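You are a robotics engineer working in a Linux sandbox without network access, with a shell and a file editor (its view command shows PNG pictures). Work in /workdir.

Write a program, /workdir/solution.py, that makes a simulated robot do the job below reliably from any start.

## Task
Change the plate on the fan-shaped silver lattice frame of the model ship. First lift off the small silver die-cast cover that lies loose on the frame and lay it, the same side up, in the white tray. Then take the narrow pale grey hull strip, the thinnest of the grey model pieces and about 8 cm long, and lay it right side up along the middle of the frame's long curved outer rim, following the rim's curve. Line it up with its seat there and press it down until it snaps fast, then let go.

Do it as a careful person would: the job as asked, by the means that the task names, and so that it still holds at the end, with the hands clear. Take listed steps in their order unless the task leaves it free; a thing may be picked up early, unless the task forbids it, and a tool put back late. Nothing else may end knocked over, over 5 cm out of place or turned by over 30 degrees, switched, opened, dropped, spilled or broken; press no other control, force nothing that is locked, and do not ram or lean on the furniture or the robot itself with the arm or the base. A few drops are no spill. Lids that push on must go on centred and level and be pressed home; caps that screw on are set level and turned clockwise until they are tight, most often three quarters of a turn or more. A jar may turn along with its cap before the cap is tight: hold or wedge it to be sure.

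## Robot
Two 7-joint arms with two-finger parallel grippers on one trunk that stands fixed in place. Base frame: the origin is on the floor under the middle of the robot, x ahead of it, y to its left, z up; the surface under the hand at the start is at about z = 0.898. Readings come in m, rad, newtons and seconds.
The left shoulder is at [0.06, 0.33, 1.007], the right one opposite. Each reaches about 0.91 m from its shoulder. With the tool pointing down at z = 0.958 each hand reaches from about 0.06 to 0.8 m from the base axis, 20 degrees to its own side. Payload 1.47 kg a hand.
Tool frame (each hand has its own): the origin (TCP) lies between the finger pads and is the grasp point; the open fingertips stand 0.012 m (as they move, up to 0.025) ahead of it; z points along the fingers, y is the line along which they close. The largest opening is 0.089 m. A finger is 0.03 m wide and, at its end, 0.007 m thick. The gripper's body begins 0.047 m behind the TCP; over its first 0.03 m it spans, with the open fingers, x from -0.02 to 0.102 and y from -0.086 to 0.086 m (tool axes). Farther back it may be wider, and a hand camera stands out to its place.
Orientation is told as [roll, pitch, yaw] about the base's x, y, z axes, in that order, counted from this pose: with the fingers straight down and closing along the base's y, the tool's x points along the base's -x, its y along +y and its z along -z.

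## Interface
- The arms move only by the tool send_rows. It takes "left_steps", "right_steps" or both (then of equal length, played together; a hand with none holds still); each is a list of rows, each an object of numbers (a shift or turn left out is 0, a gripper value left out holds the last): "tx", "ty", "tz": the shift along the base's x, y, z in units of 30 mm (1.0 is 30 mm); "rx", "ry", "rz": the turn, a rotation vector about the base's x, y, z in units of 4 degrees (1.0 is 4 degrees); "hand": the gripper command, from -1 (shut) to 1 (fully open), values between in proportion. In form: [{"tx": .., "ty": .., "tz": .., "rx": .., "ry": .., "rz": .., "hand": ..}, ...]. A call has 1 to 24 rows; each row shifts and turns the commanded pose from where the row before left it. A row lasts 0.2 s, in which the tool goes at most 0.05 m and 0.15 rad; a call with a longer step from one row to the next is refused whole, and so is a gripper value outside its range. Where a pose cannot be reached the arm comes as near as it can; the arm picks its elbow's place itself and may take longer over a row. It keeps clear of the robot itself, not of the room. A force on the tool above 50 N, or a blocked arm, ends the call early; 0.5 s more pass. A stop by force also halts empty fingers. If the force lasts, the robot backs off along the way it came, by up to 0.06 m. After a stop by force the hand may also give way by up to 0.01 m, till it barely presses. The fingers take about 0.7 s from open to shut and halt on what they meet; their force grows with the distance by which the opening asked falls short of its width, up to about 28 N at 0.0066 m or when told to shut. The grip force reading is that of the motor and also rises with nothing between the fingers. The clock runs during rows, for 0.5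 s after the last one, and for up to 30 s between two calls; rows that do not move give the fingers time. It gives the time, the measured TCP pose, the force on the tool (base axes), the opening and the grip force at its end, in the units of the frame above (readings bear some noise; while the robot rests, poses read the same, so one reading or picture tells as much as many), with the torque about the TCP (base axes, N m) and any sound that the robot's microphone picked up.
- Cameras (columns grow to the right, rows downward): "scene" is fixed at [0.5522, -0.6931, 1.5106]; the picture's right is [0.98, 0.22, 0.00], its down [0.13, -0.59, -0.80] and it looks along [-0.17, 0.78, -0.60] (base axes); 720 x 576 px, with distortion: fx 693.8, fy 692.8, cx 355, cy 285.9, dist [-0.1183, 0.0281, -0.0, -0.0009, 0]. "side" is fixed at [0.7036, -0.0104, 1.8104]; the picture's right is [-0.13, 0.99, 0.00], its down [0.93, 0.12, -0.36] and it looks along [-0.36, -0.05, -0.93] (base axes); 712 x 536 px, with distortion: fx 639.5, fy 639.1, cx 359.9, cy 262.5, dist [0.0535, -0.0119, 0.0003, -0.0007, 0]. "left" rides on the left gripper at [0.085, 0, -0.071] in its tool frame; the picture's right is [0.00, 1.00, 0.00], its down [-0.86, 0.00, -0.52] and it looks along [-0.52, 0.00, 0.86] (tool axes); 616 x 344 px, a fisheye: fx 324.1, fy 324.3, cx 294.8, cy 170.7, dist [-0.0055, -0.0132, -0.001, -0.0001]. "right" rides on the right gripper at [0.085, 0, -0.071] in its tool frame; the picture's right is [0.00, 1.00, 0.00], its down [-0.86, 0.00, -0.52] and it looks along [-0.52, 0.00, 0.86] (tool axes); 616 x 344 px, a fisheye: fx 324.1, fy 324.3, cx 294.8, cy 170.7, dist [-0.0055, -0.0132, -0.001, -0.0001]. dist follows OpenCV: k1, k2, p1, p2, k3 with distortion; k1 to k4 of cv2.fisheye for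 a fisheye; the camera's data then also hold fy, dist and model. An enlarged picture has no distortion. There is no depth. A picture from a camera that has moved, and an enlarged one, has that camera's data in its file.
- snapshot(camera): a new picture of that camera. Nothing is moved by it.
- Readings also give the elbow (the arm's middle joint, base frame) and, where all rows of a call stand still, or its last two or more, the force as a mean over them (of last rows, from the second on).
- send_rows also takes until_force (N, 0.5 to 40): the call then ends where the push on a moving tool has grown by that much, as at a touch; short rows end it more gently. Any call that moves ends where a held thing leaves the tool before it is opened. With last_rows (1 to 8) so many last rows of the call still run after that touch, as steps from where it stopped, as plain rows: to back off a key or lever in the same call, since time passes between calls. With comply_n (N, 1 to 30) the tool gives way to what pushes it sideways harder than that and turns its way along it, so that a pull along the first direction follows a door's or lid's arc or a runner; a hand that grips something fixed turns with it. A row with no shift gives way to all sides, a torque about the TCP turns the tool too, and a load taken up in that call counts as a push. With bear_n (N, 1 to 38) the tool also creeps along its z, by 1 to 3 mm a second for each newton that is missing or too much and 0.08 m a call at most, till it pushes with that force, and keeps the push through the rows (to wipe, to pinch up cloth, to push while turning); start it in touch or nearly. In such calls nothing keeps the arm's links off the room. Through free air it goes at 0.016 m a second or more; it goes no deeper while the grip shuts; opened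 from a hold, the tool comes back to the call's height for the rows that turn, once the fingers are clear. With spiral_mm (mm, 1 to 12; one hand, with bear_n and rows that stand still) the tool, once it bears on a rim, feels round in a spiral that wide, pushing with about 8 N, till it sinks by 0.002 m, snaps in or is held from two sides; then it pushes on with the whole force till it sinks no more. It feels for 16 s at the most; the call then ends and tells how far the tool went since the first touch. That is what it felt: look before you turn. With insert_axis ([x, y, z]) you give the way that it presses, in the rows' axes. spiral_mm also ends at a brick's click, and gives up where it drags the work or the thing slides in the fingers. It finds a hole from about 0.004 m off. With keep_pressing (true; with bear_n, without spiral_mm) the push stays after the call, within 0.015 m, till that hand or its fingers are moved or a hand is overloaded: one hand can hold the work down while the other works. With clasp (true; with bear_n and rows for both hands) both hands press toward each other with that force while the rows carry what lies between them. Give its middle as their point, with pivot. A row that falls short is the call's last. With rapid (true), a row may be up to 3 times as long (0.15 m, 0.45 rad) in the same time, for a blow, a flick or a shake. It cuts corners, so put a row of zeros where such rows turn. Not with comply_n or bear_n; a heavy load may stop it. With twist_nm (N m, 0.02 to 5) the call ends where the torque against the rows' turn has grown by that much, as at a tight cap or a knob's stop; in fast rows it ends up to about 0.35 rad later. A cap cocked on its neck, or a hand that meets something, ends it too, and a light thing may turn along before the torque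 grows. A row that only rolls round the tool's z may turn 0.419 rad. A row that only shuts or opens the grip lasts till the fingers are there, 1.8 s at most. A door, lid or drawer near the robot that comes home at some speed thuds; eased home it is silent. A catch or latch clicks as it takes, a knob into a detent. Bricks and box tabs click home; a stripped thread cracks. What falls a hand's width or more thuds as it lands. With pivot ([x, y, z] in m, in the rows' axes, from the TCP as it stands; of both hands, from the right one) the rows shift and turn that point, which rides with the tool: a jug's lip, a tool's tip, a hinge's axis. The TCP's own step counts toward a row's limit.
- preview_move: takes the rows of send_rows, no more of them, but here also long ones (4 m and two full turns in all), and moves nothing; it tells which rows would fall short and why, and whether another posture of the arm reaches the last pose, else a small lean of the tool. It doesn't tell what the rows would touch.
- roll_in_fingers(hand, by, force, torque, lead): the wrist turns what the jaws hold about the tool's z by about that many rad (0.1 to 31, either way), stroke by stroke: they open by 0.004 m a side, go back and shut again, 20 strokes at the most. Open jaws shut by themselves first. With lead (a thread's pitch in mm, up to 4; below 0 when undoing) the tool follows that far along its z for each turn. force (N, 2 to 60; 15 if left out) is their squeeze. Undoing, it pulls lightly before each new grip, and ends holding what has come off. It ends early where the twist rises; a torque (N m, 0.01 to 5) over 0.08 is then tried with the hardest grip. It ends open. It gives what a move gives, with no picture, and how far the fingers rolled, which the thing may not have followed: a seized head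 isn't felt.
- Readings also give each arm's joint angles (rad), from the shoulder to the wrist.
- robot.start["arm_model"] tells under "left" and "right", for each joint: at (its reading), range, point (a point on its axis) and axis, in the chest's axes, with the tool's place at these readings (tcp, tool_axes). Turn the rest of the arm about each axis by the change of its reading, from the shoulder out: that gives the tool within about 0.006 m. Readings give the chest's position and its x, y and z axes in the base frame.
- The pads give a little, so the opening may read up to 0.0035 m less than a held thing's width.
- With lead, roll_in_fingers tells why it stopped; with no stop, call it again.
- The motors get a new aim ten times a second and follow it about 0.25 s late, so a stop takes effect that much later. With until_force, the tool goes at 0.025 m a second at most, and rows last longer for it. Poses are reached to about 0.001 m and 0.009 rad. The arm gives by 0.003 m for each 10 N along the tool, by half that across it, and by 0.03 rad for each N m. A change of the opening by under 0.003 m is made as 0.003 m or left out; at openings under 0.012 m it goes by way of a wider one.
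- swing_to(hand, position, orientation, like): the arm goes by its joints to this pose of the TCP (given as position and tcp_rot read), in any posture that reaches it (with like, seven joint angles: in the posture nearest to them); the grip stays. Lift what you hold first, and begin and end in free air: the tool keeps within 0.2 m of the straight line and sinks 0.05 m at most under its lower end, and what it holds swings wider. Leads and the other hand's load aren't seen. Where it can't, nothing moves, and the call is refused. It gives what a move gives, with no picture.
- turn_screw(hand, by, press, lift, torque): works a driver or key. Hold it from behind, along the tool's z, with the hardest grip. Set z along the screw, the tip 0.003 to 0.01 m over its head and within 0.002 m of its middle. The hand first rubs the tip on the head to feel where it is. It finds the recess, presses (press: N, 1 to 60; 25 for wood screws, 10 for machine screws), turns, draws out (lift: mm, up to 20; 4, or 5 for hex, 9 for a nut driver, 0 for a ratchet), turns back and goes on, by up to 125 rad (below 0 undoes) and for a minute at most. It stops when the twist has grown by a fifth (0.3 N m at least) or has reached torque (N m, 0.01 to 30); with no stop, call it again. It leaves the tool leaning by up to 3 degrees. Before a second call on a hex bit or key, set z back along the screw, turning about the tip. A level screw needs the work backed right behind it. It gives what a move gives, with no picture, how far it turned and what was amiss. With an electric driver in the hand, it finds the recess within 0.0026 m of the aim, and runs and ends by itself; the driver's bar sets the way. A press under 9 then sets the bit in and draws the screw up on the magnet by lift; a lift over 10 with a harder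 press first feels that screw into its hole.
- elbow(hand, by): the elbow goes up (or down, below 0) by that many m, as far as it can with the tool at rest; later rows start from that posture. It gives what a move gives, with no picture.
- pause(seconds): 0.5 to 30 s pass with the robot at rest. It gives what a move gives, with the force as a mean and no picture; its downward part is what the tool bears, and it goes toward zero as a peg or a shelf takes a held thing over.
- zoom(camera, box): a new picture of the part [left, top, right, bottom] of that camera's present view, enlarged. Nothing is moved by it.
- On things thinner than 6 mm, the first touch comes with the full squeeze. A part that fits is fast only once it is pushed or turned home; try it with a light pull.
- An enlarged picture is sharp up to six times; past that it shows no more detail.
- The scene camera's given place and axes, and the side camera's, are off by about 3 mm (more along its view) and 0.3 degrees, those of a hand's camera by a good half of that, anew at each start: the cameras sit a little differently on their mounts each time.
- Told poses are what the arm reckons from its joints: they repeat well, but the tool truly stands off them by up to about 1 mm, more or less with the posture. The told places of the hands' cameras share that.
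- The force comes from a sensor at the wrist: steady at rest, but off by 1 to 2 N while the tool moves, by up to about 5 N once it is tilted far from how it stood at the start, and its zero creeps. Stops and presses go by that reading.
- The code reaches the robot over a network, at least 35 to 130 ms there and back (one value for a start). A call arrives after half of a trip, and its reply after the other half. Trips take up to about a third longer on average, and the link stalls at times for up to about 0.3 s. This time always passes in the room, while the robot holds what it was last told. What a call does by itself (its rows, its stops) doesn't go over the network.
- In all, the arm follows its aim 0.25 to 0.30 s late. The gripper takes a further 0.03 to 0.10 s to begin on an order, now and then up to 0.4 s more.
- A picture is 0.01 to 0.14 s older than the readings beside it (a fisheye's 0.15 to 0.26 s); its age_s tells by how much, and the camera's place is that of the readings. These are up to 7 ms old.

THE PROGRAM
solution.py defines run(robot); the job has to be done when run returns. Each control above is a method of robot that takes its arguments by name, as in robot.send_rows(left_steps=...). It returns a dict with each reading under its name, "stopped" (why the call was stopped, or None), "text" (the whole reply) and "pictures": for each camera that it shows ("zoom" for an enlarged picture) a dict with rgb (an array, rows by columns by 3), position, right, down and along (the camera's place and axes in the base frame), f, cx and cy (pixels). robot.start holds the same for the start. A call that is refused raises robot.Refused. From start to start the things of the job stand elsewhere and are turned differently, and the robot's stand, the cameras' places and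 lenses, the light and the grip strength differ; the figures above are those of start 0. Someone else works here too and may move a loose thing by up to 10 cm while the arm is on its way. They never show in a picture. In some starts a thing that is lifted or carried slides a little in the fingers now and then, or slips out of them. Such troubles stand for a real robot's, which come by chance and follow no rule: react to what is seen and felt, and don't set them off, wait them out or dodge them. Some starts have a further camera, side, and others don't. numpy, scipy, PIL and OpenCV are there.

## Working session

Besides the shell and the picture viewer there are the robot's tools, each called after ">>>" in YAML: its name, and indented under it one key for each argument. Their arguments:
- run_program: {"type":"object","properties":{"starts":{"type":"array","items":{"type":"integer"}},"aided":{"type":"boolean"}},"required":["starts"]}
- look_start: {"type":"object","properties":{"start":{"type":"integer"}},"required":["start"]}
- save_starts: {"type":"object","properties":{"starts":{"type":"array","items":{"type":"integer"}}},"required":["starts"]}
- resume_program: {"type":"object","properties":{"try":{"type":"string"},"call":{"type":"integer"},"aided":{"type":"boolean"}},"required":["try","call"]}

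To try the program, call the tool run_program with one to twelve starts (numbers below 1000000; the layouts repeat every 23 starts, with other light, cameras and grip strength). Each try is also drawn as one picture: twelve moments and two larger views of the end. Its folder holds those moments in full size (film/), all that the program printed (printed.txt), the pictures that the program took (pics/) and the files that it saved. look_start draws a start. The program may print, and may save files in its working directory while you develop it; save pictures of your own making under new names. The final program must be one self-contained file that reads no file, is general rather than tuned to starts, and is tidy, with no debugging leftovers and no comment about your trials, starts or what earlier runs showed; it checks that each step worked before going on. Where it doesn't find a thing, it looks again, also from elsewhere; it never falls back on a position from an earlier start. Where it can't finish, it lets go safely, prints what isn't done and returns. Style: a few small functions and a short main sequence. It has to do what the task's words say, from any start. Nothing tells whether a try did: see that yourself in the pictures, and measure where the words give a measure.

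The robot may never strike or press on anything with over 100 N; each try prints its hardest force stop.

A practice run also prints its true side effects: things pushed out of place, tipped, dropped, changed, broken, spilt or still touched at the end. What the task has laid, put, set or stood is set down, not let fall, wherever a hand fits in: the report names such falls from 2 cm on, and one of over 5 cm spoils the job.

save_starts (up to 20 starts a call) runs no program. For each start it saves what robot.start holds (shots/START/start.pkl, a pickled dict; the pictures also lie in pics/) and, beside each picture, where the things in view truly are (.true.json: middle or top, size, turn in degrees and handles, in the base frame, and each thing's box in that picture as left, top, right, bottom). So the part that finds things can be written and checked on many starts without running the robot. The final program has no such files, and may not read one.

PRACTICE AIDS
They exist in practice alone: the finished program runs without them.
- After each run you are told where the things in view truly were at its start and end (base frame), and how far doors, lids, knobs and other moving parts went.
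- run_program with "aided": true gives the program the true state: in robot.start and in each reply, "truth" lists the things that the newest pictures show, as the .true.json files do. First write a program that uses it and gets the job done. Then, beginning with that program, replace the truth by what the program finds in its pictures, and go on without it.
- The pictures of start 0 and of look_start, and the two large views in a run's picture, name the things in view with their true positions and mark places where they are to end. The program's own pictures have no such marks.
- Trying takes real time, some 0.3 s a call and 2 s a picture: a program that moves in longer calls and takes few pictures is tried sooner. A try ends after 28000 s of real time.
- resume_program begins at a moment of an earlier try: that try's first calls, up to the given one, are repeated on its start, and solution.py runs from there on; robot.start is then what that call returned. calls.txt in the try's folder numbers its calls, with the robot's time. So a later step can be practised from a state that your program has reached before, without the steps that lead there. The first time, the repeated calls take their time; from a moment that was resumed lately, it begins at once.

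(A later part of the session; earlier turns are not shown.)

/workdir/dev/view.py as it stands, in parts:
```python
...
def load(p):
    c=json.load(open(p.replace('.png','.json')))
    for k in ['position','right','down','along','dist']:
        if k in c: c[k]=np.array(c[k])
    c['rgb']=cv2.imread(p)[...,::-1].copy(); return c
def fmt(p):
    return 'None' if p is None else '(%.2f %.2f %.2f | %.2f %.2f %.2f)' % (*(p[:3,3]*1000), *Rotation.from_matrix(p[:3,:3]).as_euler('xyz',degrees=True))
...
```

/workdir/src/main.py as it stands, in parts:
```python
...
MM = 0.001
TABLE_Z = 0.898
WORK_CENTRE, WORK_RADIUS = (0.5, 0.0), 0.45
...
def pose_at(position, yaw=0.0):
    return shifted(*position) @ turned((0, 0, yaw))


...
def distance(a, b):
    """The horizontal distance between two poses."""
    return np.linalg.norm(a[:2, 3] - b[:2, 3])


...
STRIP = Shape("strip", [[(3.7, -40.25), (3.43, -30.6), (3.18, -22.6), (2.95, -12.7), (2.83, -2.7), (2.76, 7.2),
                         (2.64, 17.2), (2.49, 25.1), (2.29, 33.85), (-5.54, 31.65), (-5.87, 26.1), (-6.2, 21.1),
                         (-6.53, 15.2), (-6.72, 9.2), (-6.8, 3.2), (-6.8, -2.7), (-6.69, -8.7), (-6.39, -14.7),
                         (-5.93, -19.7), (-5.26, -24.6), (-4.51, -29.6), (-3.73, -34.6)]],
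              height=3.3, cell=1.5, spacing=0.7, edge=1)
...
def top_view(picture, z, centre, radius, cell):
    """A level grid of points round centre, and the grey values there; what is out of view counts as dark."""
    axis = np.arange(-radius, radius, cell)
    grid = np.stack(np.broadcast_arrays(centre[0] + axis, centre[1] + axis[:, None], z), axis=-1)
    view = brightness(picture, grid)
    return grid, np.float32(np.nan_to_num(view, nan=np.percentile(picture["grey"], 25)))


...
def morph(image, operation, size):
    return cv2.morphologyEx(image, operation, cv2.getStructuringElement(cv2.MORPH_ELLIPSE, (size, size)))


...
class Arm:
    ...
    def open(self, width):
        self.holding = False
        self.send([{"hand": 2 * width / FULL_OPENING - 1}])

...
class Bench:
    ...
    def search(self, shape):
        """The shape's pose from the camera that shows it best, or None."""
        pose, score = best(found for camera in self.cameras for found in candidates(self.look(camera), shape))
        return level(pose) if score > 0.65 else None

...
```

>>> run_program:
  starts: [12,13,14,15,16,17,18,19,20,21]
  aided: false

```text
start 12: the program ran to its end; ended at 126 s after 82 calls; force stops 0; side effects: none; picture: runs/079_start12/film.png
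truly, at the start (base frame, m): die-cast hull cover middle [0.42, -0.151, 0.912], turned -90.0 degrees; parts tray top [0.62, -0.1, 0.903], turned -90.0 degrees; metal ship frame middle [0.389, -0.15, 0.903], turned -90.0 degrees; narrow hull strip middle [0.349, 0.098, 0.899], turned -90.0 degrees; starboard frame screw middle [0.308, -0.194, 0.913], turned to -0.0 degrees (shut 0.0, open 3240.0); tweezers middle [0.596, 0.03, 0.905], turned -21.0 degrees; tweezers leg middle [0.591, 0.038, 0.905], turned to -0.0 degrees (shut 0.0, open 5.0); phone middle [0.595, 0.193, 0.906], turned -96.0 degrees; remote number 9 key middle [0.651, 0.111, 0.917], slid to -0.0 (shut 0.0, open 0.001); remote number 8 key middle [0.654, 0.121, 0.917], slid to -0.0 (shut 0.0, open 0.001); remote number 7 key middle [0.657, 0.131, 0.917], slid to -0.0 (shut 0.0, open 0.001); remote number 6 key middle [0.661, 0.108, 0.917], slid to -0.0 (shut 0.0, open 0.001); measuring cup middle [0.664, 0.06, 0.916], turned -90.0 degrees; strip of black tape middle [0.549, -0.261, 0.9], turned -90.0 degrees; remote number 5 key middle [0.664, 0.118, 0.917], slid to -0.0 (shut 0.0, open 0.001); remote number 4 key middle [0.667, 0.128, 0.917], slid to -0.0 (shut 0.0, open 0.001)
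truly, at the end (base frame, m): die-cast hull cover middle [0.624, -0.101, 0.909], turned 88.0 degrees; parts tray top [0.62, -0.1, 0.903], turned -90.0 degrees; metal ship frame middle [0.388, -0.15, 0.903], turned -90.0 degrees; bridge deck middle [0.348, 0.613, 0.907], turned -90.0 degrees; white charging plug middle [0.526, 0.469, 0.9], turned 180.0 degrees; work light key middle [0.573, 0.443, 0.936], slid to -0.0 (shut 0.0, open 0.001); pipette middle [0.543, 0.408, 0.905], turned 8.0 degrees; model holder stand middle [0.56, -0.542, 0.93], turned -90.0 degrees; mixing cup middle [0.581, 0.391, 0.92], turned -50.0 degrees; pocket work light middle [0.593, 0.438, 0.915], turned -90.0 degrees; cable clip middle [0.557, 0.305, 0.906], turned -62.0 degrees; water bottle cap middle [0.35, 0.81, 1.051], turned -90.0 degrees; window insert middle [0.599, -0.452, 0.901], turned -19.0 degrees; small camera middle [0.607, 0.544, 0.922], turned -148.0 degrees; hand drill grip middle [0.597, -0.541, 0.914], turned -86.0 degrees; pink sanding stick middle [0.601, -0.485, 0.902], turned -28.0 degrees
truly, parts that move: starboard frame screw turns from 0 (shut) to 3240 (open) degrees: -0 at the start, -0 to -0 on the way, 0 at the end; tweezers leg turns from 0 (shut) to 5 (open) degrees: -0 at the start, -0 to -0 on the way, -0 at the end; remote number 9 key slides from 0 (shut) to 1 (open) mm: -0 at the start, -0 to -0 on the way, -0 at the end; remote number 8 key slides from 0 (shut) to 1 (open) mm: -0 at the start, -0 to -0 on the way, -0 at the end; remote number 7 key slides from 0 (shut) to 1 (open) mm: -0 at the start, -0 to -0 on the way, -0 at the end; remote number 6 key slides from 0 (shut) to 1 (open) mm: -0 at the start, -0 to -0 on the way, -0 at the end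; remote number 5 key slides from 0 (shut) to 1 (open) mm: -0 at the start, -0 to -0 on the way, -0 at the end; remote number 4 key slides from 0 (shut) to 1 (open) mm: -0 at the start, -0 to -0 on the way, -0 at the end

start 13: the program ran to its end; ended at 130 s after 75 calls; force stops 0; side effects: none; picture: runs/079_start13/film.png
truly, at the start (base frame, m): die-cast hull cover middle [0.421, -0.187, 0.912], turned -90.0 degrees; parts tray top [0.67, 0.0, 0.903], turned -90.0 degrees; metal ship frame middle [0.39, -0.186, 0.903], turned -90.0 degrees; narrow hull strip middle [0.399, 0.198, 0.899], turned -90.0 degrees; starboard frame screw middle [0.309, -0.23, 0.913], turned to -0.0 degrees (shut 0.0, open 3240.0); port frame screw middle [0.309, -0.142, 0.913], turned to -0.0 degrees (shut 0.0, open 3240.0); tweezers middle [0.646, 0.13, 0.905], turned -21.0 degrees; tweezers leg middle [0.641, 0.138, 0.905], turned to -0.0 degrees (shut 0.0, open 5.0); strip of black tape middle [0.599, -0.161, 0.9], turned -90.0 degrees; phone middle [0.645, 0.293, 0.906], turned -96.0 degrees; remote number 9 key middle [0.701, 0.21, 0.917], slid to -0.0 (shut 0.0, open 0.001); parts tray middle [0.67, 0.0, 0.91], turned -90.0 degrees; measuring cup middle [0.714, 0.16, 0.916], turned -90.0 degrees; wooden stick middle [0.723, 0.177, 0.911], turned 141.0 degrees; cable clip middle [0.607, 0.405, 0.906], turned -62.0 degrees; remote number 2 key middle [0.724, 0.214, 0.917], slid to -0.0 (shut 0.0, open 0.001)
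truly, at the end (base frame, m): die-cast hull cover middle [0.666, 0.002, 0.909], turned -92.0 degrees; parts tray top [0.67, 0.0, 0.903], turned -90.0 degrees; metal ship frame middle [0.39, -0.186, 0.903], turned -90.0 degrees; model holder stand middle [0.61, -0.442, 0.93], turned -90.0 degrees; pipette middle [0.593, 0.508, 0.905], turned 8.0 degrees; bridge deck middle [0.398, 0.713, 0.907], turned -90.0 degrees; black pigment tub middle [0.584, -0.589, 0.922], turned -90.0 degrees; cable clip middle [0.607, 0.405, 0.906], turned -62.0 degrees; white charging plug middle [0.577, 0.569, 0.9], turned 180.0 degrees; work light key middle [0.623, 0.543, 0.936], slid to -0.0 (shut 0.0, open 0.001); mixing cup middle [0.631, 0.49, 0.92], turned -50.0 degrees; narrow hull strip middle [0.476, -0.188, 0.909], turned -89.0 degrees; hand drill grip middle [0.647, -0.441, 0.914], turned -86.0 degrees; pocket work light middle [0.643, 0.538, 0.915], turned -90.0 degrees; lamp remote key middle [0.663, 0.443, 0.922], slid to -0.0 (shut 0.0, open 0.001); work light dimmer key middle [0.667, 0.543, 0.936], slid to -0.0 (shut 0.0, open 0.001)
truly, parts that move: starboard frame screw turns from 0 (shut) to 3240 (open) degrees: -0 at the start, -0 to -0 on the way, 0 at the end; port frame screw turns from 0 (shut) to 3240 (open) degrees: -0 at the start, -0 to -0 on the way, 0 at the end; tweezers leg turns from 0 (shut) to 5 (open) degrees: -0 at the start, -0 to -0 on the way, -0 at the end; remote number 9 key slides from 0 (shut) to 1 (open) mm: -0 at the start, -0 to -0 on the way, -0 at the end; remote number 2 key slides from 0 (shut) to 1 (open) mm: -0 at the start, -0 to -0 on the way, -0 at the end; work light key slides from 0 (shut) to 1 (open) mm: -0 at the start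, -0 to -0 on the way, -0 at the end; lamp remote key slides from 0 (shut) to 1 (open) mm: -0 at the start, -0 to -0 on the way, -0 at the end; work light dimmer key slides from 0 (shut) to 1 (open) mm: -0 at the start, -0 to -0 on the way, -0 at the end

start 14: the program ran to its end; ended at 131 s after 77 calls; force stops 0; side effects: none; picture: runs/079_start14/film.png
truly, at the start (base frame, m): die-cast hull cover middle [0.427, -0.101, 0.912], turned -90.0 degrees; parts tray top [0.72, -0.05, 0.903], turned -90.0 degrees; metal ship frame middle [0.396, -0.1, 0.903], turned -90.0 degrees; narrow hull strip middle [0.449, 0.148, 0.899], turned -90.0 degrees; starboard frame screw middle [0.315, -0.144, 0.913], turned to -0.0 degrees (shut 0.0, open 3240.0); tweezers middle [0.696, 0.08, 0.905], turned -21.0 degrees; tweezers leg middle [0.691, 0.088, 0.905], turned to -0.0 degrees (shut 0.0, open 5.0); strip of black tape middle [0.649, -0.211, 0.9], turned -90.0 degrees; phone middle [0.695, 0.243, 0.906], turned -96.0 degrees; cable clip middle [0.657, 0.355, 0.906], turned -62.0 degrees; remote number 9 key middle [0.751, 0.16, 0.917], slid to -0.0 (shut 0.0, open 0.001)
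truly, at the end (base frame, m): die-cast hull cover middle [0.718, -0.05, 0.909], turned -91.0 degrees; parts tray top [0.72, -0.05, 0.903], turned -90.0 degrees; metal ship frame middle [0.396, -0.1, 0.903], turned -90.0 degrees; bridge deck middle [0.448, 0.663, 0.907], turned -90.0 degrees; starboard frame screw middle [0.315, -0.144, 0.913], turned to 0.0 degrees (shut 0.0, open 3240.0); model holder stand middle [0.66, -0.492, 0.93], turned -90.0 degrees; pipette middle [0.643, 0.458, 0.905], turned 8.0 degrees; white charging plug middle [0.627, 0.519, 0.9], turned 180.0 degrees; work light key middle [0.673, 0.493, 0.936], slid to -0.0 (shut 0.0, open 0.001); cable clip middle [0.657, 0.355, 0.906], turned -62.0 degrees; mixing cup middle [0.681, 0.44, 0.92], turned -50.0 degrees; black pigment tub middle [0.634, -0.639, 0.922], turned -90.0 degrees; pocket work light middle [0.693, 0.488, 0.915], turned -90.0 degrees; hand drill grip middle [0.697, -0.491, 0.914], turned -86.0 degrees
truly, parts that move: starboard frame screw turns from 0 (shut) to 3240 (open) degrees: -0 at the start, -0 to -0 on the way, 0 at the end; tweezers leg turns from 0 (shut) to 5 (open) degrees: -0 at the start, -0 to -0 on the way, -0 at the end; remote number 9 key slides from 0 (shut) to 1 (open) mm: -0 at the start, -0 to -0 on the way, -0 at the end; work light key slides from 0 (shut) to 1 (open) mm: -0 at the start, -0 to -0 on the way, -0 at the end; nipper handle turns from 0 (shut) to 16 (open) degrees: -0 at the start, -0 to -0 on the way, -0 at the end; port frame screw turns from 0 (shut) to 3240 (open) degrees: -0 at the start, -0 to -0 on the way, 0 at the end; remote number 8 key slides from 0 (shut) to 1 (open) mm: -0 at the start, -0 to -0 on the way, -0 at the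 end; remote number 7 key slides from 0 (shut) to 1 (open) mm: -0 at the start, -0 to -0 on the way, -0 at the end

start 15: the program ran to its end; ended at 137 s after 80 calls; force stops 0; side effects: none; picture: runs/079_start15/film.png
truly, at the start (base frame, m): die-cast hull cover middle [0.319, -0.101, 0.912], turned -90.0 degrees; parts tray top [0.62, -0.05, 0.903], turned -90.0 degrees; metal ship frame middle [0.288, -0.1, 0.903], turned -90.0 degrees; narrow hull strip middle [0.349, 0.148, 0.899], turned -90.0 degrees; starboard frame screw middle [0.207, -0.144, 0.913], turned to -0.0 degrees (shut 0.0, open 3240.0); port frame screw middle [0.207, -0.056, 0.913], turned to -0.0 degrees (shut 0.0, open 3240.0); strip of black tape middle [0.549, -0.211, 0.9], turned -90.0 degrees; tweezers middle [0.596, 0.08, 0.905], turned -21.0 degrees; tweezers leg middle [0.591, 0.088, 0.905], turned to -0.0 degrees (shut 0.0, open 5.0); phone middle [0.595, 0.243, 0.906], turned -96.0 degrees; remote number 9 key middle [0.651, 0.16, 0.917], slid to -0.0 (shut 0.0, open 0.001); cable clip middle [0.557, 0.355, 0.906], turned -62.0 degrees; remote number 8 key middle [0.654, 0.17, 0.917], slid to -0.0 (shut 0.0, open 0.001); remote number 7 key middle [0.657, 0.181, 0.917], slid to -0.0 (shut 0.0, open 0.001); nipper handle middle [0.611, -0.227, 0.904], turned to -0.0 degrees (shut 0.0, open 16.0); remote number 6 key middle [0.661, 0.157, 0.917], slid to -0.0 (shut 0.0, open 0.001)
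truly, at the end (base frame, m): die-cast hull cover middle [0.618, -0.051, 0.909], turned 88.0 degrees; parts tray top [0.62, -0.05, 0.903], turned -90.0 degrees; metal ship frame middle [0.288, -0.1, 0.903], turned -90.0 degrees; model holder stand middle [0.56, -0.492, 0.93], turned -90.0 degrees; pipette middle [0.543, 0.458, 0.905], turned 8.0 degrees; work light key middle [0.573, 0.493, 0.936], slid to -0.0 (shut 0.0, open 0.001); bridge deck middle [0.348, 0.663, 0.907], turned -90.0 degrees; white charging plug middle [0.527, 0.519, 0.9], turned 180.0 degrees; mixing cup middle [0.581, 0.44, 0.92], turned -50.0 degrees; cable clip middle [0.557, 0.355, 0.906], turned -62.0 degrees; camera record key middle [0.583, 0.595, 0.949], slid to -0.0 (shut 0.0, open 0.001); pocket work light middle [0.593, 0.488, 0.915], turned -90.0 degrees; hand drill grip middle [0.597, -0.491, 0.914], turned -86.0 degrees; work light dimmer key middle [0.617, 0.493, 0.936], slid to -0.0 (shut 0.0, open 0.001); black pigment tub middle [0.534, -0.639, 0.922], turned -90.0 degrees; lamp remote key middle [0.613, 0.393, 0.922], slid to -0.0 (shut 0.0, open 0.001)
truly, parts that move: starboard frame screw turns from 0 (shut) to 3240 (open) degrees: -0 at the start, -0 to -0 on the way, 0 at the end; port frame screw turns from 0 (shut) to 3240 (open) degrees: -0 at the start, -0 to -0 on the way, 0 at the end; tweezers leg turns from 0 (shut) to 5 (open) degrees: -0 at the start, -0 to -0 on the way, -0 at the end; remote number 9 key slides from 0 (shut) to 1 (open) mm: -0 at the start, -0 to -0 on the way, -0 at the end; remote number 8 key slides from 0 (shut) to 1 (open) mm: -0 at the start, -0 to -0 on the way, -0 at the end; remote number 7 key slides from 0 (shut) to 1 (open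) mm: -0 at the start, -0 to -0 on the way, -0 at the end; nipper handle turns from 0 (shut) to 16 (open) degrees: -0 at the start, -0 to -0 on the way, -0 at the end; remote number 6 key slides from 0 (shut) to 1 (open) mm: -0 at the start, -0 to -0 on the way, -0 at the end

start 16: the program ran to its end; ended at 1454 s after 1040 calls; force stops 0; side effects: spine strip tipped; activator bottle tipped; black bottle tipped; engraver was pushed out of place; black bottle was pushed out of place; purple brush was pushed out of place; picture: runs/079_start16/film.png
truly, at the start (base frame, m): die-cast hull cover middle [0.421, -0.173, 0.912], turned -90.0 degrees; parts tray top [0.67, -0.05, 0.903], turned -90.0 degrees; metal ship frame middle [0.39, -0.172, 0.903], turned -90.0 degrees; narrow hull strip middle [0.399, 0.148, 0.899], turned -90.0 degrees; strip of black tape middle [0.599, -0.211, 0.9], turned -90.0 degrees; tweezers middle [0.646, 0.08, 0.905], turned -21.0 degrees; tweezers leg middle [0.641, 0.088, 0.905], turned to -0.0 degrees (shut 0.0, open 5.0); phone middle [0.645, 0.243, 0.906], turned -96.0 degrees; nipper handle middle [0.661, -0.227, 0.904], turned to -0.0 degrees (shut 0.0, open 16.0); remote number 9 key middle [0.701, 0.16, 0.917], slid to -0.0 (shut 0.0, open 0.001); computer mouse middle [0.661, -0.337, 0.918], turned -78.0 degrees; remote number 8 key middle [0.704, 0.17, 0.917], slid to -0.0 (shut 0.0, open 0.001); remote number 7 key middle [0.707, 0.181, 0.917], slid to -0.0 (shut 0.0, open 0.001); remote number 6 key middle [0.711, 0.157, 0.917], slid to -0.0 (shut 0.0, open 0.001); measuring cup middle [0.714, 0.11, 0.916], turned -90.0 degrees; remote number 5 key middle [0.714, 0.167, 0.917], slid to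 -0.0 (shut 0.0, open 0.001)
truly, at the end (base frame, m): die-cast hull cover middle [0.669, -0.048, 0.909], turned -91.0 degrees; parts tray top [0.67, -0.05, 0.903], turned -90.0 degrees; metal ship frame middle [0.39, -0.172, 0.903], turned -90.0 degrees; bridge deck middle [0.398, 0.663, 0.907], turned -90.0 degrees; model holder stand middle [0.61, -0.492, 0.93], turned -90.0 degrees; pipette middle [0.593, 0.458, 0.905], turned 8.0 degrees; white charging plug middle [0.58, 0.517, 0.901], turned 178.0 degrees; work light key middle [0.623, 0.493, 0.937], slid to -0.0 (shut 0.0, open 0.001); mixing cup middle [0.631, 0.44, 0.92], turned -50.0 degrees; cable clip middle [0.607, 0.355, 0.906], turned -62.0 degrees; black pigment tub middle [0.584, -0.639, 0.922], turned -90.0 degrees; pocket work light middle [0.643, 0.488, 0.915], turned -90.0 degrees; hand drill grip middle [0.647, -0.491, 0.914], turned -86.0 degrees; work light dimmer key middle [0.667, 0.493, 0.937], slid to -0.0 (shut 0.0, open 0.001); black squeeze bottle cap middle [0.663, 0.518, 0.934], turned -59.0 degrees; lamp remote key middle [0.661, 0.389, 0.922], slid to -0.0 (shut 0.0, open 0.001)
truly, parts that move: tweezers leg turns from 0 (shut) to 5 (open) degrees: -0 at the start, -0 to -0 on the way, -0 at the end; nipper handle turns from 0 (shut) to 16 (open) degrees: -0 at the start, -0 to -0 on the way, -0 at the end; remote number 9 key slides from 0 (shut) to 1 (open) mm: -0 at the start, -0 to -0 on the way, -0 at the end; remote number 8 key slides from 0 (shut) to 1 (open) mm: -0 at the start, -0 to -0 on the way, -0 at the end; remote number 7 key slides from 0 (shut) to 1 (open) mm: -0 at the start, -0 to -0 on the way, -0 at the end; remote number 6 key slides from 0 (shut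) to 1 (open) mm: -0 at the start, -0 to -0 on the way, -0 at the end; remote number 5 key slides from 0 (shut) to 1 (open) mm: -0 at the start, -0 to -0 on the way, -0 at the end; work light key slides from 0 (shut) to 1 (open) mm: -0 at the start, -0 to -0 on the way, -0 at the end
Not done: snapping the strip onto the rim (the strip is nowhere to be seen).

start 17: the program ran to its end; ended at 114 s after 70 calls; force stops 0; side effects: none; picture: runs/079_start17/film.png
truly, at the start (base frame, m): die-cast hull cover middle [0.483, -0.101, 0.912], turned -90.0 degrees; parts tray top [0.67, -0.05, 0.903], turned -90.0 degrees; metal ship frame middle [0.452, -0.1, 0.903], turned -90.0 degrees; narrow hull strip middle [0.399, 0.148, 0.899], turned -90.0 degrees; strip of black tape middle [0.599, -0.211, 0.9], turned -90.0 degrees; nipper handle middle [0.661, -0.227, 0.904], turned to -0.0 degrees (shut 0.0, open 16.0); parts tray middle [0.67, -0.05, 0.91], turned -90.0 degrees; tweezers middle [0.646, 0.08, 0.905], turned -21.0 degrees; tweezers leg middle [0.641, 0.088, 0.905], turned to -0.0 degrees (shut 0.0, open 5.0); phone middle [0.645, 0.243, 0.906], turned -96.0 degrees; cable clip middle [0.607, 0.355, 0.906], turned -62.0 degrees; computer mouse middle [0.661, -0.337, 0.918], turned -78.0 degrees; remote number 9 key middle [0.701, 0.16, 0.917], slid to -0.0 (shut 0.0, open 0.001); sprue nippers middle [0.707, -0.23, 0.904], turned -106.0 degrees; remote number 8 key middle [0.704, 0.17, 0.917], slid to -0.0 (shut 0.0, open 0.001); remote number 7 key middle [0.707, 0.181, 0.917], slid to -0.0 (shut 0.0, open 0.001)
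truly, at the end (base frame, m): die-cast hull cover middle [0.675, -0.048, 0.909], turned 89.0 degrees; parts tray top [0.67, -0.05, 0.903], turned -90.0 degrees; metal ship frame middle [0.452, -0.1, 0.903], turned -90.0 degrees; bridge deck middle [0.398, 0.663, 0.907], turned -90.0 degrees; model holder stand middle [0.61, -0.492, 0.93], turned -90.0 degrees; pipette middle [0.593, 0.458, 0.905], turned 8.0 degrees; white charging plug middle [0.577, 0.519, 0.9], turned 180.0 degrees; work light key middle [0.623, 0.493, 0.936], slid to -0.0 (shut 0.0, open 0.001); mixing cup middle [0.631, 0.44, 0.92], turned -50.0 degrees; cable clip middle [0.607, 0.355, 0.906], turned -62.0 degrees; black pigment tub middle [0.584, -0.639, 0.922], turned -90.0 degrees; pocket work light middle [0.643, 0.488, 0.915], turned -90.0 degrees; hand drill grip middle [0.647, -0.491, 0.914], turned -86.0 degrees; work light dimmer key middle [0.667, 0.493, 0.936], slid to -0.0 (shut 0.0, open 0.001); pink sanding stick middle [0.651, -0.435, 0.902], turned -28.0 degrees; lamp remote key middle [0.663, 0.393, 0.922], slid to -0.0 (shut 0.0, open 0.001)
truly, parts that move: nipper handle turns from 0 (shut) to 16 (open) degrees: -0 at the start, -0 to -0 on the way, -0 at the end; tweezers leg turns from 0 (shut) to 5 (open) degrees: -0 at the start, -0 to -0 on the way, -0 at the end; remote number 9 key slides from 0 (shut) to 1 (open) mm: -0 at the start, -0 to -0 on the way, -0 at the end; remote number 8 key slides from 0 (shut) to 1 (open) mm: -0 at the start, -0 to -0 on the way, -0 at the end; remote number 7 key slides from 0 (shut) to 1 (open) mm: -0 at the start, -0 to -0 on the way, -0 at the end; work light key slides from 0 (shut) to 1 (open) mm: -0 at the start, -0 to -0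 on the way, -0 at the end; work light dimmer key slides from 0 (shut) to 1 (open) mm: -0 at the start, -0 to -0 on the way, -0 at the end; lamp remote key slides from 0 (shut) to 1 (open) mm: -0 at the start, -0 to -0 on the way, -0 at the end

start 18: the program ran to its end; ended at 118 s after 70 calls; force stops 0; side effects: none; picture: runs/079_start18/film.png
truly, at the start (base frame, m): die-cast hull cover middle [0.421, -0.196, 0.912], turned -90.0 degrees; parts tray top [0.67, -0.05, 0.903], turned -90.0 degrees; metal ship frame middle [0.39, -0.195, 0.903], turned -90.0 degrees; narrow hull strip middle [0.399, 0.148, 0.899], turned -90.0 degrees; port frame screw middle [0.309, -0.151, 0.913], turned to -0.0 degrees (shut 0.0, open 3240.0); starboard frame screw middle [0.309, -0.239, 0.913], turned to -0.0 degrees (shut 0.0, open 3240.0); tweezers middle [0.646, 0.08, 0.905], turned -21.0 degrees; tweezers leg middle [0.641, 0.088, 0.905], turned to -0.0 degrees (shut 0.0, open 5.0); phone middle [0.645, 0.243, 0.906], turned -96.0 degrees; strip of black tape middle [0.599, -0.211, 0.9], turned -90.0 degrees; remote number 9 key middle [0.701, 0.16, 0.917], slid to -0.0 (shut 0.0, open 0.001); remote number 8 key middle [0.704, 0.17, 0.917], slid to -0.0 (shut 0.0, open 0.001); cable clip middle [0.607, 0.355, 0.906], turned -62.0 degrees; remote number 7 key middle [0.707, 0.181, 0.917], slid to -0.0 (shut 0.0, open 0.001); remote number 6 key middle [0.711, 0.157, 0.917], slid to -0.0 (shut 0.0, open 0.001); measuring cup middle [0.714, 0.11, 0.916], turned -90.0 degrees
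truly, at the end (base frame, m): die-cast hull cover middle [0.674, -0.055, 0.909], turned 89.0 degrees; parts tray top [0.67, -0.05, 0.903], turned -90.0 degrees; metal ship frame middle [0.39, -0.194, 0.903], turned -90.0 degrees; bridge deck middle [0.398, 0.663, 0.907], turned -90.0 degrees; model holder stand middle [0.61, -0.492, 0.93], turned -90.0 degrees; pipette middle [0.593, 0.458, 0.905], turned 8.0 degrees; white charging plug middle [0.577, 0.519, 0.9], turned 180.0 degrees; work light key middle [0.623, 0.493, 0.936], slid to -0.0 (shut 0.0, open 0.001); mixing cup middle [0.631, 0.44, 0.92], turned -50.0 degrees; cable clip middle [0.607, 0.355, 0.906], turned -62.0 degrees; narrow hull strip middle [0.476, -0.195, 0.909], turned -90.0 degrees; black pigment tub middle [0.584, -0.639, 0.922], turned -90.0 degrees; pocket work light middle [0.643, 0.488, 0.915], turned -90.0 degrees; hand drill grip middle [0.647, -0.491, 0.914], turned -86.0 degrees; pink sanding stick middle [0.651, -0.435, 0.902], turned -28.0 degrees; lamp remote key middle [0.663, 0.393, 0.922], slid to -0.0 (shut 0.0, open 0.001)
truly, parts that move: port frame screw turns from 0 (shut) to 3240 (open) degrees: -0 at the start, -0 to -0 on the way, 0 at the end; starboard frame screw turns from 0 (shut) to 3240 (open) degrees: -0 at the start, -0 to -0 on the way, 0 at the end; tweezers leg turns from 0 (shut) to 5 (open) degrees: -0 at the start, -0 to -0 on the way, -0 at the end; remote number 9 key slides from 0 (shut) to 1 (open) mm: -0 at the start, -0 to -0 on the way, -0 at the end; remote number 8 key slides from 0 (shut) to 1 (open) mm: -0 at the start, -0 to -0 on the way, -0 at the end; remote number 7 key slides from 0 (shut) to 1 (open) mm: -0 at the start, -0 to -0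 on the way, -0 at the end; remote number 6 key slides from 0 (shut) to 1 (open) mm: -0 at the start, -0 to -0 on the way, -0 at the end; work light key slides from 0 (shut) to 1 (open) mm: -0 at the start, -0 to -0 on the way, -0 at the end

start 19: the program ran to its end; ended at 115 s after 71 calls; force stops 0; side effects: none; picture: runs/079_start19/film.png
truly, at the start (base frame, m): die-cast hull cover middle [0.421, -0.006, 0.912], turned -90.0 degrees; parts tray top [0.67, 0.0, 0.903], turned -90.0 degrees; metal ship frame middle [0.39, -0.005, 0.903], turned -90.0 degrees; narrow hull strip middle [0.399, 0.198, 0.899], turned -90.0 degrees; starboard frame screw middle [0.309, -0.049, 0.913], turned to -0.0 degrees (shut 0.0, open 3240.0); port frame screw middle [0.309, 0.039, 0.913], turned to -0.0 degrees (shut 0.0, open 3240.0); phone middle [0.645, 0.293, 0.906], turned -96.0 degrees; tweezers leg middle [0.641, 0.138, 0.905], turned to -0.0 degrees (shut 0.0, open 5.0); tweezers middle [0.646, 0.13, 0.905], turned -21.0 degrees; cable clip middle [0.607, 0.405, 0.906], turned -62.0 degrees; strip of black tape middle [0.599, -0.161, 0.9], turned -90.0 degrees; remote number 9 key middle [0.701, 0.21, 0.917], slid to -0.0 (shut 0.0, open 0.001); remote number 8 key middle [0.704, 0.22, 0.917], slid to -0.0 (shut 0.0, open 0.001); remote number 7 key middle [0.707, 0.231, 0.917], slid to -0.0 (shut 0.0, open 0.001); remote number 6 key middle [0.711, 0.207, 0.917], slid to -0.0 (shut 0.0, open 0.001); remote number 5 key middle [0.714, 0.217, 0.917], slid to -0.0 (shut 0.0, open 0.001)
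truly, at the end (base frame, m): die-cast hull cover middle [0.667, 0.003, 0.909], turned -91.0 degrees; parts tray top [0.67, 0.0, 0.903], turned -90.0 degrees; metal ship frame middle [0.39, -0.005, 0.903], turned -90.0 degrees; model holder stand middle [0.61, -0.442, 0.93], turned -90.0 degrees; pipette middle [0.593, 0.508, 0.905], turned 8.0 degrees; bridge deck middle [0.398, 0.713, 0.907], turned -90.0 degrees; black pigment tub middle [0.584, -0.589, 0.922], turned -90.0 degrees; cable clip middle [0.607, 0.405, 0.906], turned -62.0 degrees; white charging plug middle [0.577, 0.569, 0.9], turned 180.0 degrees; work light key middle [0.623, 0.543, 0.936], slid to -0.0 (shut 0.0, open 0.001); mixing cup middle [0.631, 0.49, 0.92], turned -50.0 degrees; hand drill grip middle [0.647, -0.441, 0.914], turned -86.0 degrees; pocket work light middle [0.643, 0.538, 0.915], turned -90.0 degrees; lamp remote key middle [0.663, 0.443, 0.922], slid to -0.0 (shut 0.0, open 0.001); work light dimmer key middle [0.667, 0.543, 0.936], slid to -0.0 (shut 0.0, open 0.001); lamp remote middle [0.664, 0.439, 0.91], turned -99.0 degrees
truly, parts that move: starboard frame screw turns from 0 (shut) to 3240 (open) degrees: -0 at the start, -0 to -0 on the way, 0 at the end; port frame screw turns from 0 (shut) to 3240 (open) degrees: -0 at the start, -0 to -0 on the way, 0 at the end; tweezers leg turns from 0 (shut) to 5 (open) degrees: -0 at the start, -0 to -0 on the way, -0 at the end; remote number 9 key slides from 0 (shut) to 1 (open) mm: -0 at the start, -0 to -0 on the way, -0 at the end; remote number 8 key slides from 0 (shut) to 1 (open) mm: -0 at the start, -0 to -0 on the way, -0 at the end; remote number 7 key slides from 0 (shut) to 1 (open) mm: -0 at the start,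 -0 to -0 on the way, -0 at the end; remote number 6 key slides from 0 (shut) to 1 (open) mm: -0 at the start, -0 to -0 on the way, -0 at the end; remote number 5 key slides from 0 (shut) to 1 (open) mm: -0 at the start, -0 to -0 on the way, -0 at the end

start 20: the program ran to its end; ended at 113 s after 71 calls; force stops 0; side effects: none; picture: runs/079_start20/film.png
truly, at the start (base frame, m): die-cast hull cover middle [0.421, 0.003, 0.912], turned -90.0 degrees; parts tray top [0.67, 0.0, 0.903], turned -90.0 degrees; metal ship frame middle [0.39, 0.004, 0.903], turned -90.0 degrees; starboard frame screw middle [0.309, -0.04, 0.913], turned to -0.0 degrees (shut 0.0, open 3240.0); narrow hull strip middle [0.399, 0.198, 0.899], turned -90.0 degrees; port frame screw middle [0.309, 0.048, 0.913], turned to -0.0 degrees (shut 0.0, open 3240.0); strip of black tape middle [0.599, -0.161, 0.9], turned -90.0 degrees; nipper handle middle [0.661, -0.177, 0.904], turned to -0.0 degrees (shut 0.0, open 16.0); parts tray middle [0.67, 0.0, 0.91], turned -90.0 degrees; tweezers middle [0.646, 0.13, 0.905], turned -21.0 degrees; tweezers leg middle [0.641, 0.138, 0.905], turned to -0.0 degrees (shut 0.0, open 5.0); phone middle [0.645, 0.293, 0.906], turned -96.0 degrees; computer mouse middle [0.661, -0.287, 0.918], turned -78.0 degrees; sprue nippers middle [0.707, -0.18, 0.904], turned -106.0 degrees; cable clip middle [0.607, 0.405, 0.906], turned -62.0 degrees; remote number 9 key middle [0.701, 0.21, 0.917], slid to -0.0 (shut 0.0, open 0.001)
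truly, at the end (base frame, m): die-cast hull cover middle [0.671, 0.002, 0.909], turned -92.0 degrees; parts tray top [0.67, 0.0, 0.903], turned -90.0 degrees; metal ship frame middle [0.39, 0.005, 0.903], turned -89.0 degrees; model holder stand middle [0.61, -0.442, 0.93], turned -90.0 degrees; pipette middle [0.593, 0.508, 0.905], turned 8.0 degrees; black pigment tub middle [0.584, -0.589, 0.922], turned -90.0 degrees; cable clip middle [0.607, 0.405, 0.906], turned -62.0 degrees; work light key middle [0.623, 0.543, 0.936], slid to -0.0 (shut 0.0, open 0.001); mixing cup middle [0.631, 0.49, 0.92], turned -50.0 degrees; hand drill grip middle [0.647, -0.441, 0.914], turned -86.0 degrees; pocket work light middle [0.643, 0.538, 0.915], turned -90.0 degrees; lamp remote key middle [0.663, 0.443, 0.922], slid to -0.0 (shut 0.0, open 0.001); work light dimmer key middle [0.667, 0.543, 0.936], slid to -0.0 (shut 0.0, open 0.001); pink sanding stick middle [0.651, -0.385, 0.902], turned -28.0 degrees; lamp remote middle [0.664, 0.439, 0.91], turned -99.0 degrees; mixing cup middle [0.68, 0.497, 0.92], turned -90.0 degrees
truly, parts that move: starboard frame screw turns from 0 (shut) to 3240 (open) degrees: -0 at the start, -0 to -0 on the way, 0 at the end; port frame screw turns from 0 (shut) to 3240 (open) degrees: -0 at the start, -0 to -0 on the way, 0 at the end; nipper handle turns from 0 (shut) to 16 (open) degrees: -0 at the start, -0 to -0 on the way, -0 at the end; tweezers leg turns from 0 (shut) to 5 (open) degrees: -0 at the start, -0 to -0 on the way, -0 at the end; remote number 9 key slides from 0 (shut) to 1 (open) mm: -0 at the start, -0 to -0 on the way, -0 at the end; work light key slides from 0 (shut) to 1 (open) mm: -0 at the start, -0 to -0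 on the way, -0 at the end; remote number 6 key slides from 0 (shut) to 1 (open) mm: -0 at the start, -0 to -0 on the way, -0 at the end; remote channel down key slides from 0 (shut) to 1 (open) mm: -0 at the start, -0 to -0 on the way, -0 at the end

start 21: the program ran to its end; ended at 123 s after 77 calls; force stops 0; side effects: none; picture: runs/079_start21/film.png
truly, at the start (base frame, m): die-cast hull cover middle [0.471, -0.208, 0.912], turned -90.0 degrees; parts tray top [0.72, -0.05, 0.903], turned -90.0 degrees; metal ship frame middle [0.44, -0.207, 0.903], turned -90.0 degrees; starboard frame screw middle [0.359, -0.251, 0.913], turned to -0.0 degrees (shut 0.0, open 3240.0); narrow hull strip middle [0.449, 0.148, 0.899], turned -90.0 degrees; port frame screw middle [0.359, -0.163, 0.913], turned to -0.0 degrees (shut 0.0, open 3240.0); strip of black tape middle [0.649, -0.211, 0.9], turned -90.0 degrees; model holder stand middle [0.66, -0.492, 0.93], turned -90.0 degrees; computer mouse middle [0.711, -0.337, 0.918], turned -78.0 degrees; tweezers middle [0.696, 0.08, 0.905], turned -21.0 degrees; tweezers leg middle [0.691, 0.088, 0.905], turned to -0.0 degrees (shut 0.0, open 5.0); nipper handle middle [0.711, -0.227, 0.904], turned to -0.0 degrees (shut 0.0, open 16.0); pink sanding stick middle [0.701, -0.435, 0.902], turned -28.0 degrees; phone middle [0.695, 0.243, 0.906], turned -96.0 degrees; hand drill grip middle [0.697, -0.491, 0.914], turned -86.0 degrees; short sanding stick middle [0.727, -0.43, 0.901], turned -33.0 degrees
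truly, at the end (base frame, m): die-cast hull cover middle [0.72, -0.047, 0.909], turned -92.0 degrees; parts tray top [0.72, -0.05, 0.903], turned -90.0 degrees; metal ship frame middle [0.44, -0.207, 0.903], turned -90.0 degrees; bridge deck middle [0.448, 0.663, 0.907], turned -90.0 degrees; model holder stand middle [0.66, -0.492, 0.93], turned -90.0 degrees; narrow hull strip middle [0.526, -0.209, 0.909], turned -90.0 degrees; pipette middle [0.643, 0.458, 0.905], turned 8.0 degrees; white charging plug middle [0.627, 0.519, 0.9], turned 180.0 degrees; work light key middle [0.673, 0.493, 0.936], slid to -0.0 (shut 0.0, open 0.001); cable clip middle [0.657, 0.355, 0.906], turned -62.0 degrees; mixing cup middle [0.681, 0.44, 0.92], turned -50.0 degrees; black pigment tub middle [0.634, -0.639, 0.922], turned -90.0 degrees; water bottle cap middle [0.45, 0.86, 1.051], turned -90.0 degrees; pocket work light middle [0.693, 0.488, 0.915], turned -90.0 degrees; hand drill grip middle [0.697, -0.491, 0.914], turned -86.0 degrees
truly, parts that move: starboard frame screw turns from 0 (shut) to 3240 (open) degrees: -0 at the start, -0 to -0 on the way, 0 at the end; port frame screw turns from 0 (shut) to 3240 (open) degrees: -0 at the start, -0 to -0 on the way, 0 at the end; tweezers leg turns from 0 (shut) to 5 (open) degrees: -0 at the start, -0 to -0 on the way, -0 at the end; nipper handle turns from 0 (shut) to 16 (open) degrees: -0 at the start, -0 to -0 on the way, -0 at the end; remote channel down key slides from 0 (shut) to 1 (open) mm: -0 at the start, -0 to -0 on the way, -0 at the end; torch button slides from 0 (shut) to 2 (open) mm: -0 at the start, -0 to -0 on the way, -0 at the end; work light key slides from 0 (shut) to 1 (open) mm: -0 at the start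, -0 to -0 on the way, -0 at the end; remote number 9 key slides from 0 (shut) to 1 (open) mm: -0 at the start, -0 to -0 on the way, -0 at the end
```

View /workdir/runs/079_start16/film.png

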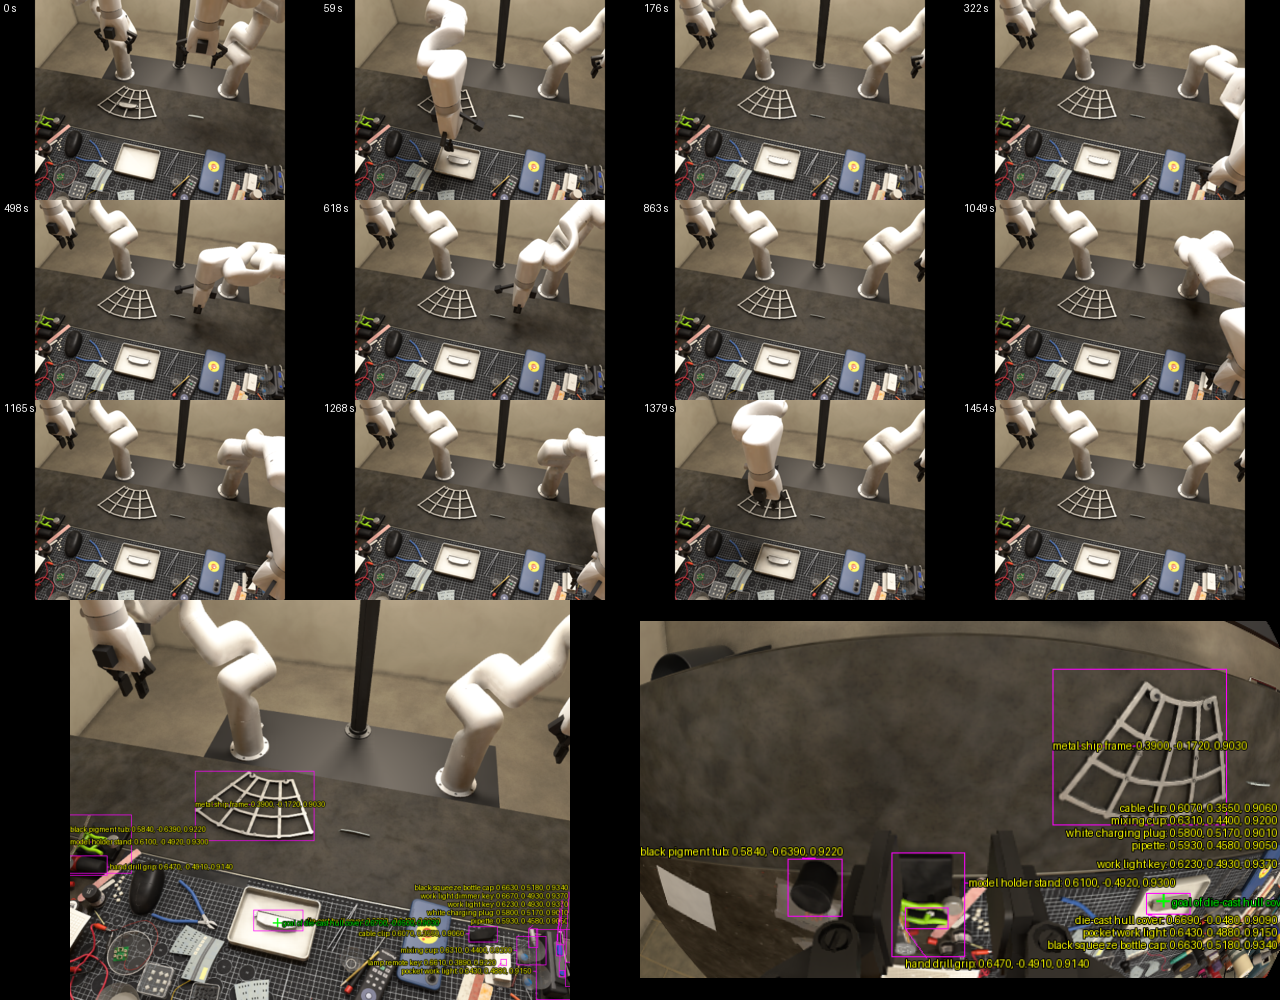

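```bash
cd /workdir && ls runs/079_start16 | head; python3 - <<'EOF'
import json,glob,re
import numpy as np
fs=sorted(glob.glob('runs/079_start16/pics/*.json'),key=lambda f:int(re.search(r'/(\d+)_',f[22:] if False else '/'+f.split('/')[-1]).group(1)))
print(len(fs)); print(json.load(open(fs[10])).keys())
# hand-camera close-ups: where the hand camera stood and looked
out=[]
for f in fs:
    c=json.load(open(f)); n=f.split('/')[-1][:-5]
    p=np.array(c['position']); a=np.array(c['along'])
    if n.endswith('zoom') and p[2]<1.1:
        t=p+a*(0.9-p[2])/a[2]
        out.append('%s(%d,%d;z%d)'%(n.split('_')[0],t[0]*1000,t[1]*1000,p[2]*1000))
print(' '.join(out))
EOF
```

```text
calls.txt
film
film.png
pics
printed.txt
solution.py
615
dict_keys(['position', 'right', 'down', 'along', 'f', 'cx', 'cy', 'fy', 'dist', 'model', 'age_s'])
065(402,156;z1026) 094(424,-47;z1088) 117(402,138;z1053) 118(402,138;z1053) 195(721,365;z1033) 203(766,352;z1073) 224(758,361;z1080) 244(399,152;z1054) 249(874,517;z1007) 252(898,550;z1053) 272(876,518;z1007) 275(898,553;z1053) 317(400,152;z1054) 318(400,152;z1054) 322(738,330;z1027) 326(708,343;z1087) 404(747,358;z1032) 408(718,372;z1092) 449(399,153;z1054) 452(399,153;z1054) 486(754,369;z1036) 490(728,387;z1095) 508(769,406;z1043) 537(770,405;z1044) 565(771,403;z1043) 569(751,423;z1098) 684(733,399;z1037) 690(784,385;z1071) 708(746,393;z1089) 712(656,368;z1028) 716(687,364;z1079) 730(693,366;z1089) 735(770,401;z1042) 763(765,407;z1041) 791(774,411;z1044) 820(713,327;z1026) 824(683,334;z1076) 842(774,409;z1046) 897(774,411;z1047) 926(768,410;z1042) 930(743,427;z1099) 977(399,153;z1053)
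```

```bash
cd /workdir && ls runs/079_start16/pics | grep png | sort -n | sed -n '14,75p' | sed 's/.png//' | tr '\n' ' '; python3 - <<'EOF'
import cv2, numpy as np, glob, re
d='runs/079_start16/pics/'
z=sorted([int(f.split('/')[-1].split('_')[0]) for f in glob.glob(d+'*_zoom.png')])
before=max(k for k in z if k<190)
ims=[]
for k in (65,94,117,before,195,244):
    i=cv2.resize(cv2.imread(d+'%03d_zoom.png'%k),(480,240)); cv2.putText(i,str(k),(5,20),0,0.7,(0,255,255),2); ims.append(i)
cv2.imwrite('m0.png',np.vstack([np.hstack(ims[:3]),np.hstack(ims[3:])]))
EOF
```

```text
042_left 043_side 047_right 048_scene 049_left 051_side 052_zoom 057_scene 058_right 059_left 060_side 064_right 065_zoom 081_scene 082_right 083_left 084_side 085_zoom 086_zoom 087_zoom 088_zoom 089_zoom 091_zoom 092_zoom 094_zoom 095_zoom 096_zoom 097_zoom 098_zoom 108_scene 109_right 110_left 111_side 112_zoom 113_zoom 114_zoom 115_zoom 116_zoom 117_zoom 118_zoom 120_zoom 121_zoom 122_zoom 123_zoom 124_zoom 128_scene 129_right 130_left 131_side 132_zoom 133_zoom 134_zoom 135_zoom 136_zoom 137_zoom 138_zoom 140_zoom 141_zoom 142_zoom 143_zoom 144_zoom 146_scene 
```

View /workdir/m0.png

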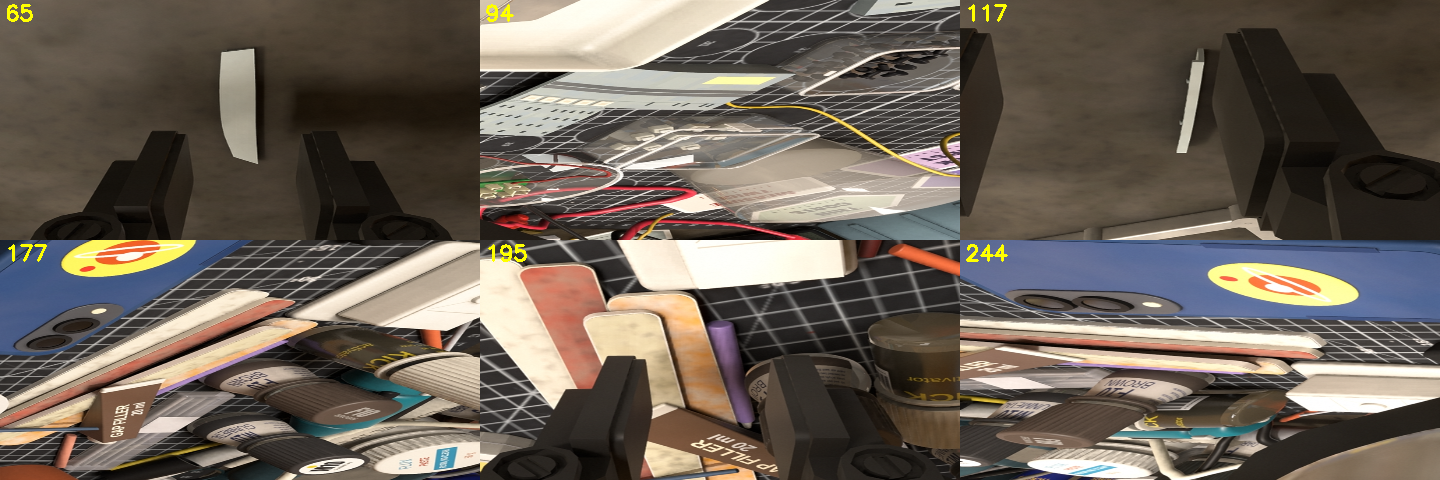

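```bash
cd /workdir && cat > dev/lone.py <<'EOF'
exec(open('/workdir/dev/view.py').read())
def lone_strips(picture, dbg=None):
    grid, view = top_view(picture, TABLE_Z + STRIP.height, WORK_CENTRE, WORK_RADIUS, MM)
    view = np.log(cv2.GaussianBlur(view, (0, 0), 0.7) + 10)
    relief = morph(view, cv2.MORPH_TOPHAT, 21)
    bright = np.uint8((relief > 0.35) & (view > np.median(view) + 0.15))
    count, patches = cv2.connectedComponents(morph(bright, cv2.MORPH_DILATE, 17))
    if dbg is not None: dbg.append((view, bright))
    points, patches, rel = grid[bright > 0], patches[bright > 0], relief[bright > 0]
    for patch in range(1, count):
        mine = points[patches == patch]
        (x, y), size, degrees = cv2.minAreaRect(np.float32(mine[:, :2] / MM))
        if 55 < max(size) < 95 and min(size) < 20 and len(mine) > 1.5 * max(size):
            yield pose_at((x * MM, y * MM, TABLE_Z + STRIP.height), np.radians(degrees + 90 * (size[0] > size[1]))), size, len(mine), np.median(rel[patches == patch])
EOF
cat > dev/lone_t1.py <<'EOF'
exec(open('/workdir/dev/lone.py').read())
import time,re
d='runs/079_start16/pics/'
fs=sorted([f for f in glob.glob(d+'*.png') if 'zoom' not in f],key=lambda f:int(f.split('/')[-1].split('_')[0]))
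t=time.time(); hit={};fp=[]
for f in fs:
    n=f.split('/')[-1][:-4]; k=int(n.split('_')[0]); cam=n.split('_')[1]
    r=list(lone_strips(load(f)))
    good=[q for q in r if distance(q[0],pose_at((0.39,0.12,0)))<0.05]
    hit.setdefault(cam,[]).append(bool(good))
    if 75<k<135 and good: print(n,fmt(good[0][0]),np.round(good[0][1]),good[0][2],'%.2f'%good[0][3])
    fp+=[(n,np.round(q[0][:2,3]*1000).tolist(),np.round(q[1]).tolist(),q[2],round(float(q[3]),2)) for q in r if not any(q is g for g in good)]
print({c:(sum(v),len(v)) for c,v in hit.items()},'%.2fs each'%((time.time()-t)/len(fs)))
print(len(fp),fp[:14])
EOF
python3 dev/lone_t1.py
```

```text
{'scene': (5, 49), 'left': (5, 85), 'right': (2, 53), 'side': (5, 49)} 0.14s each
278 [('000_scene', [80.0, 39.0], [20.0, 58.0], 583, 0.59), ('000_left', [263.0, -180.0], [68.0, 16.0], 623, 0.47), ('000_left', [862.0, -125.0], [15.0, 60.0], 278, 0.47), ('000_left', [254.0, 413.0], [18.0, 72.0], 713, 0.62), ('000_left', [704.0, 431.0], [60.0, 13.0], 280, 0.55), ('000_right', [255.0, -121.0], [15.0, 57.0], 674, 0.39), ('000_right', [768.0, 317.0], [8.0, 60.0], 234, 0.37), ('000_side', [239.0, -228.0], [18.0, 75.0], 543, 0.57), ('033_scene', [452.0, -281.0], [82.0, 18.0], 468, 1.06), ('035_left', [823.0, -374.0], [17.0, 63.0], 501, 0.47), ('035_left', [879.0, 175.0], [16.0, 69.0], 782, 0.63), ('035_left', [800.0, 435.0], [72.0, 16.0], 623, 0.54), ('036_side', [112.0, -378.0], [13.0, 57.0], 487, 0.68), ('036_side', [140.0, -296.0], [20.0, 60.0], 702, 0.65)]
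```

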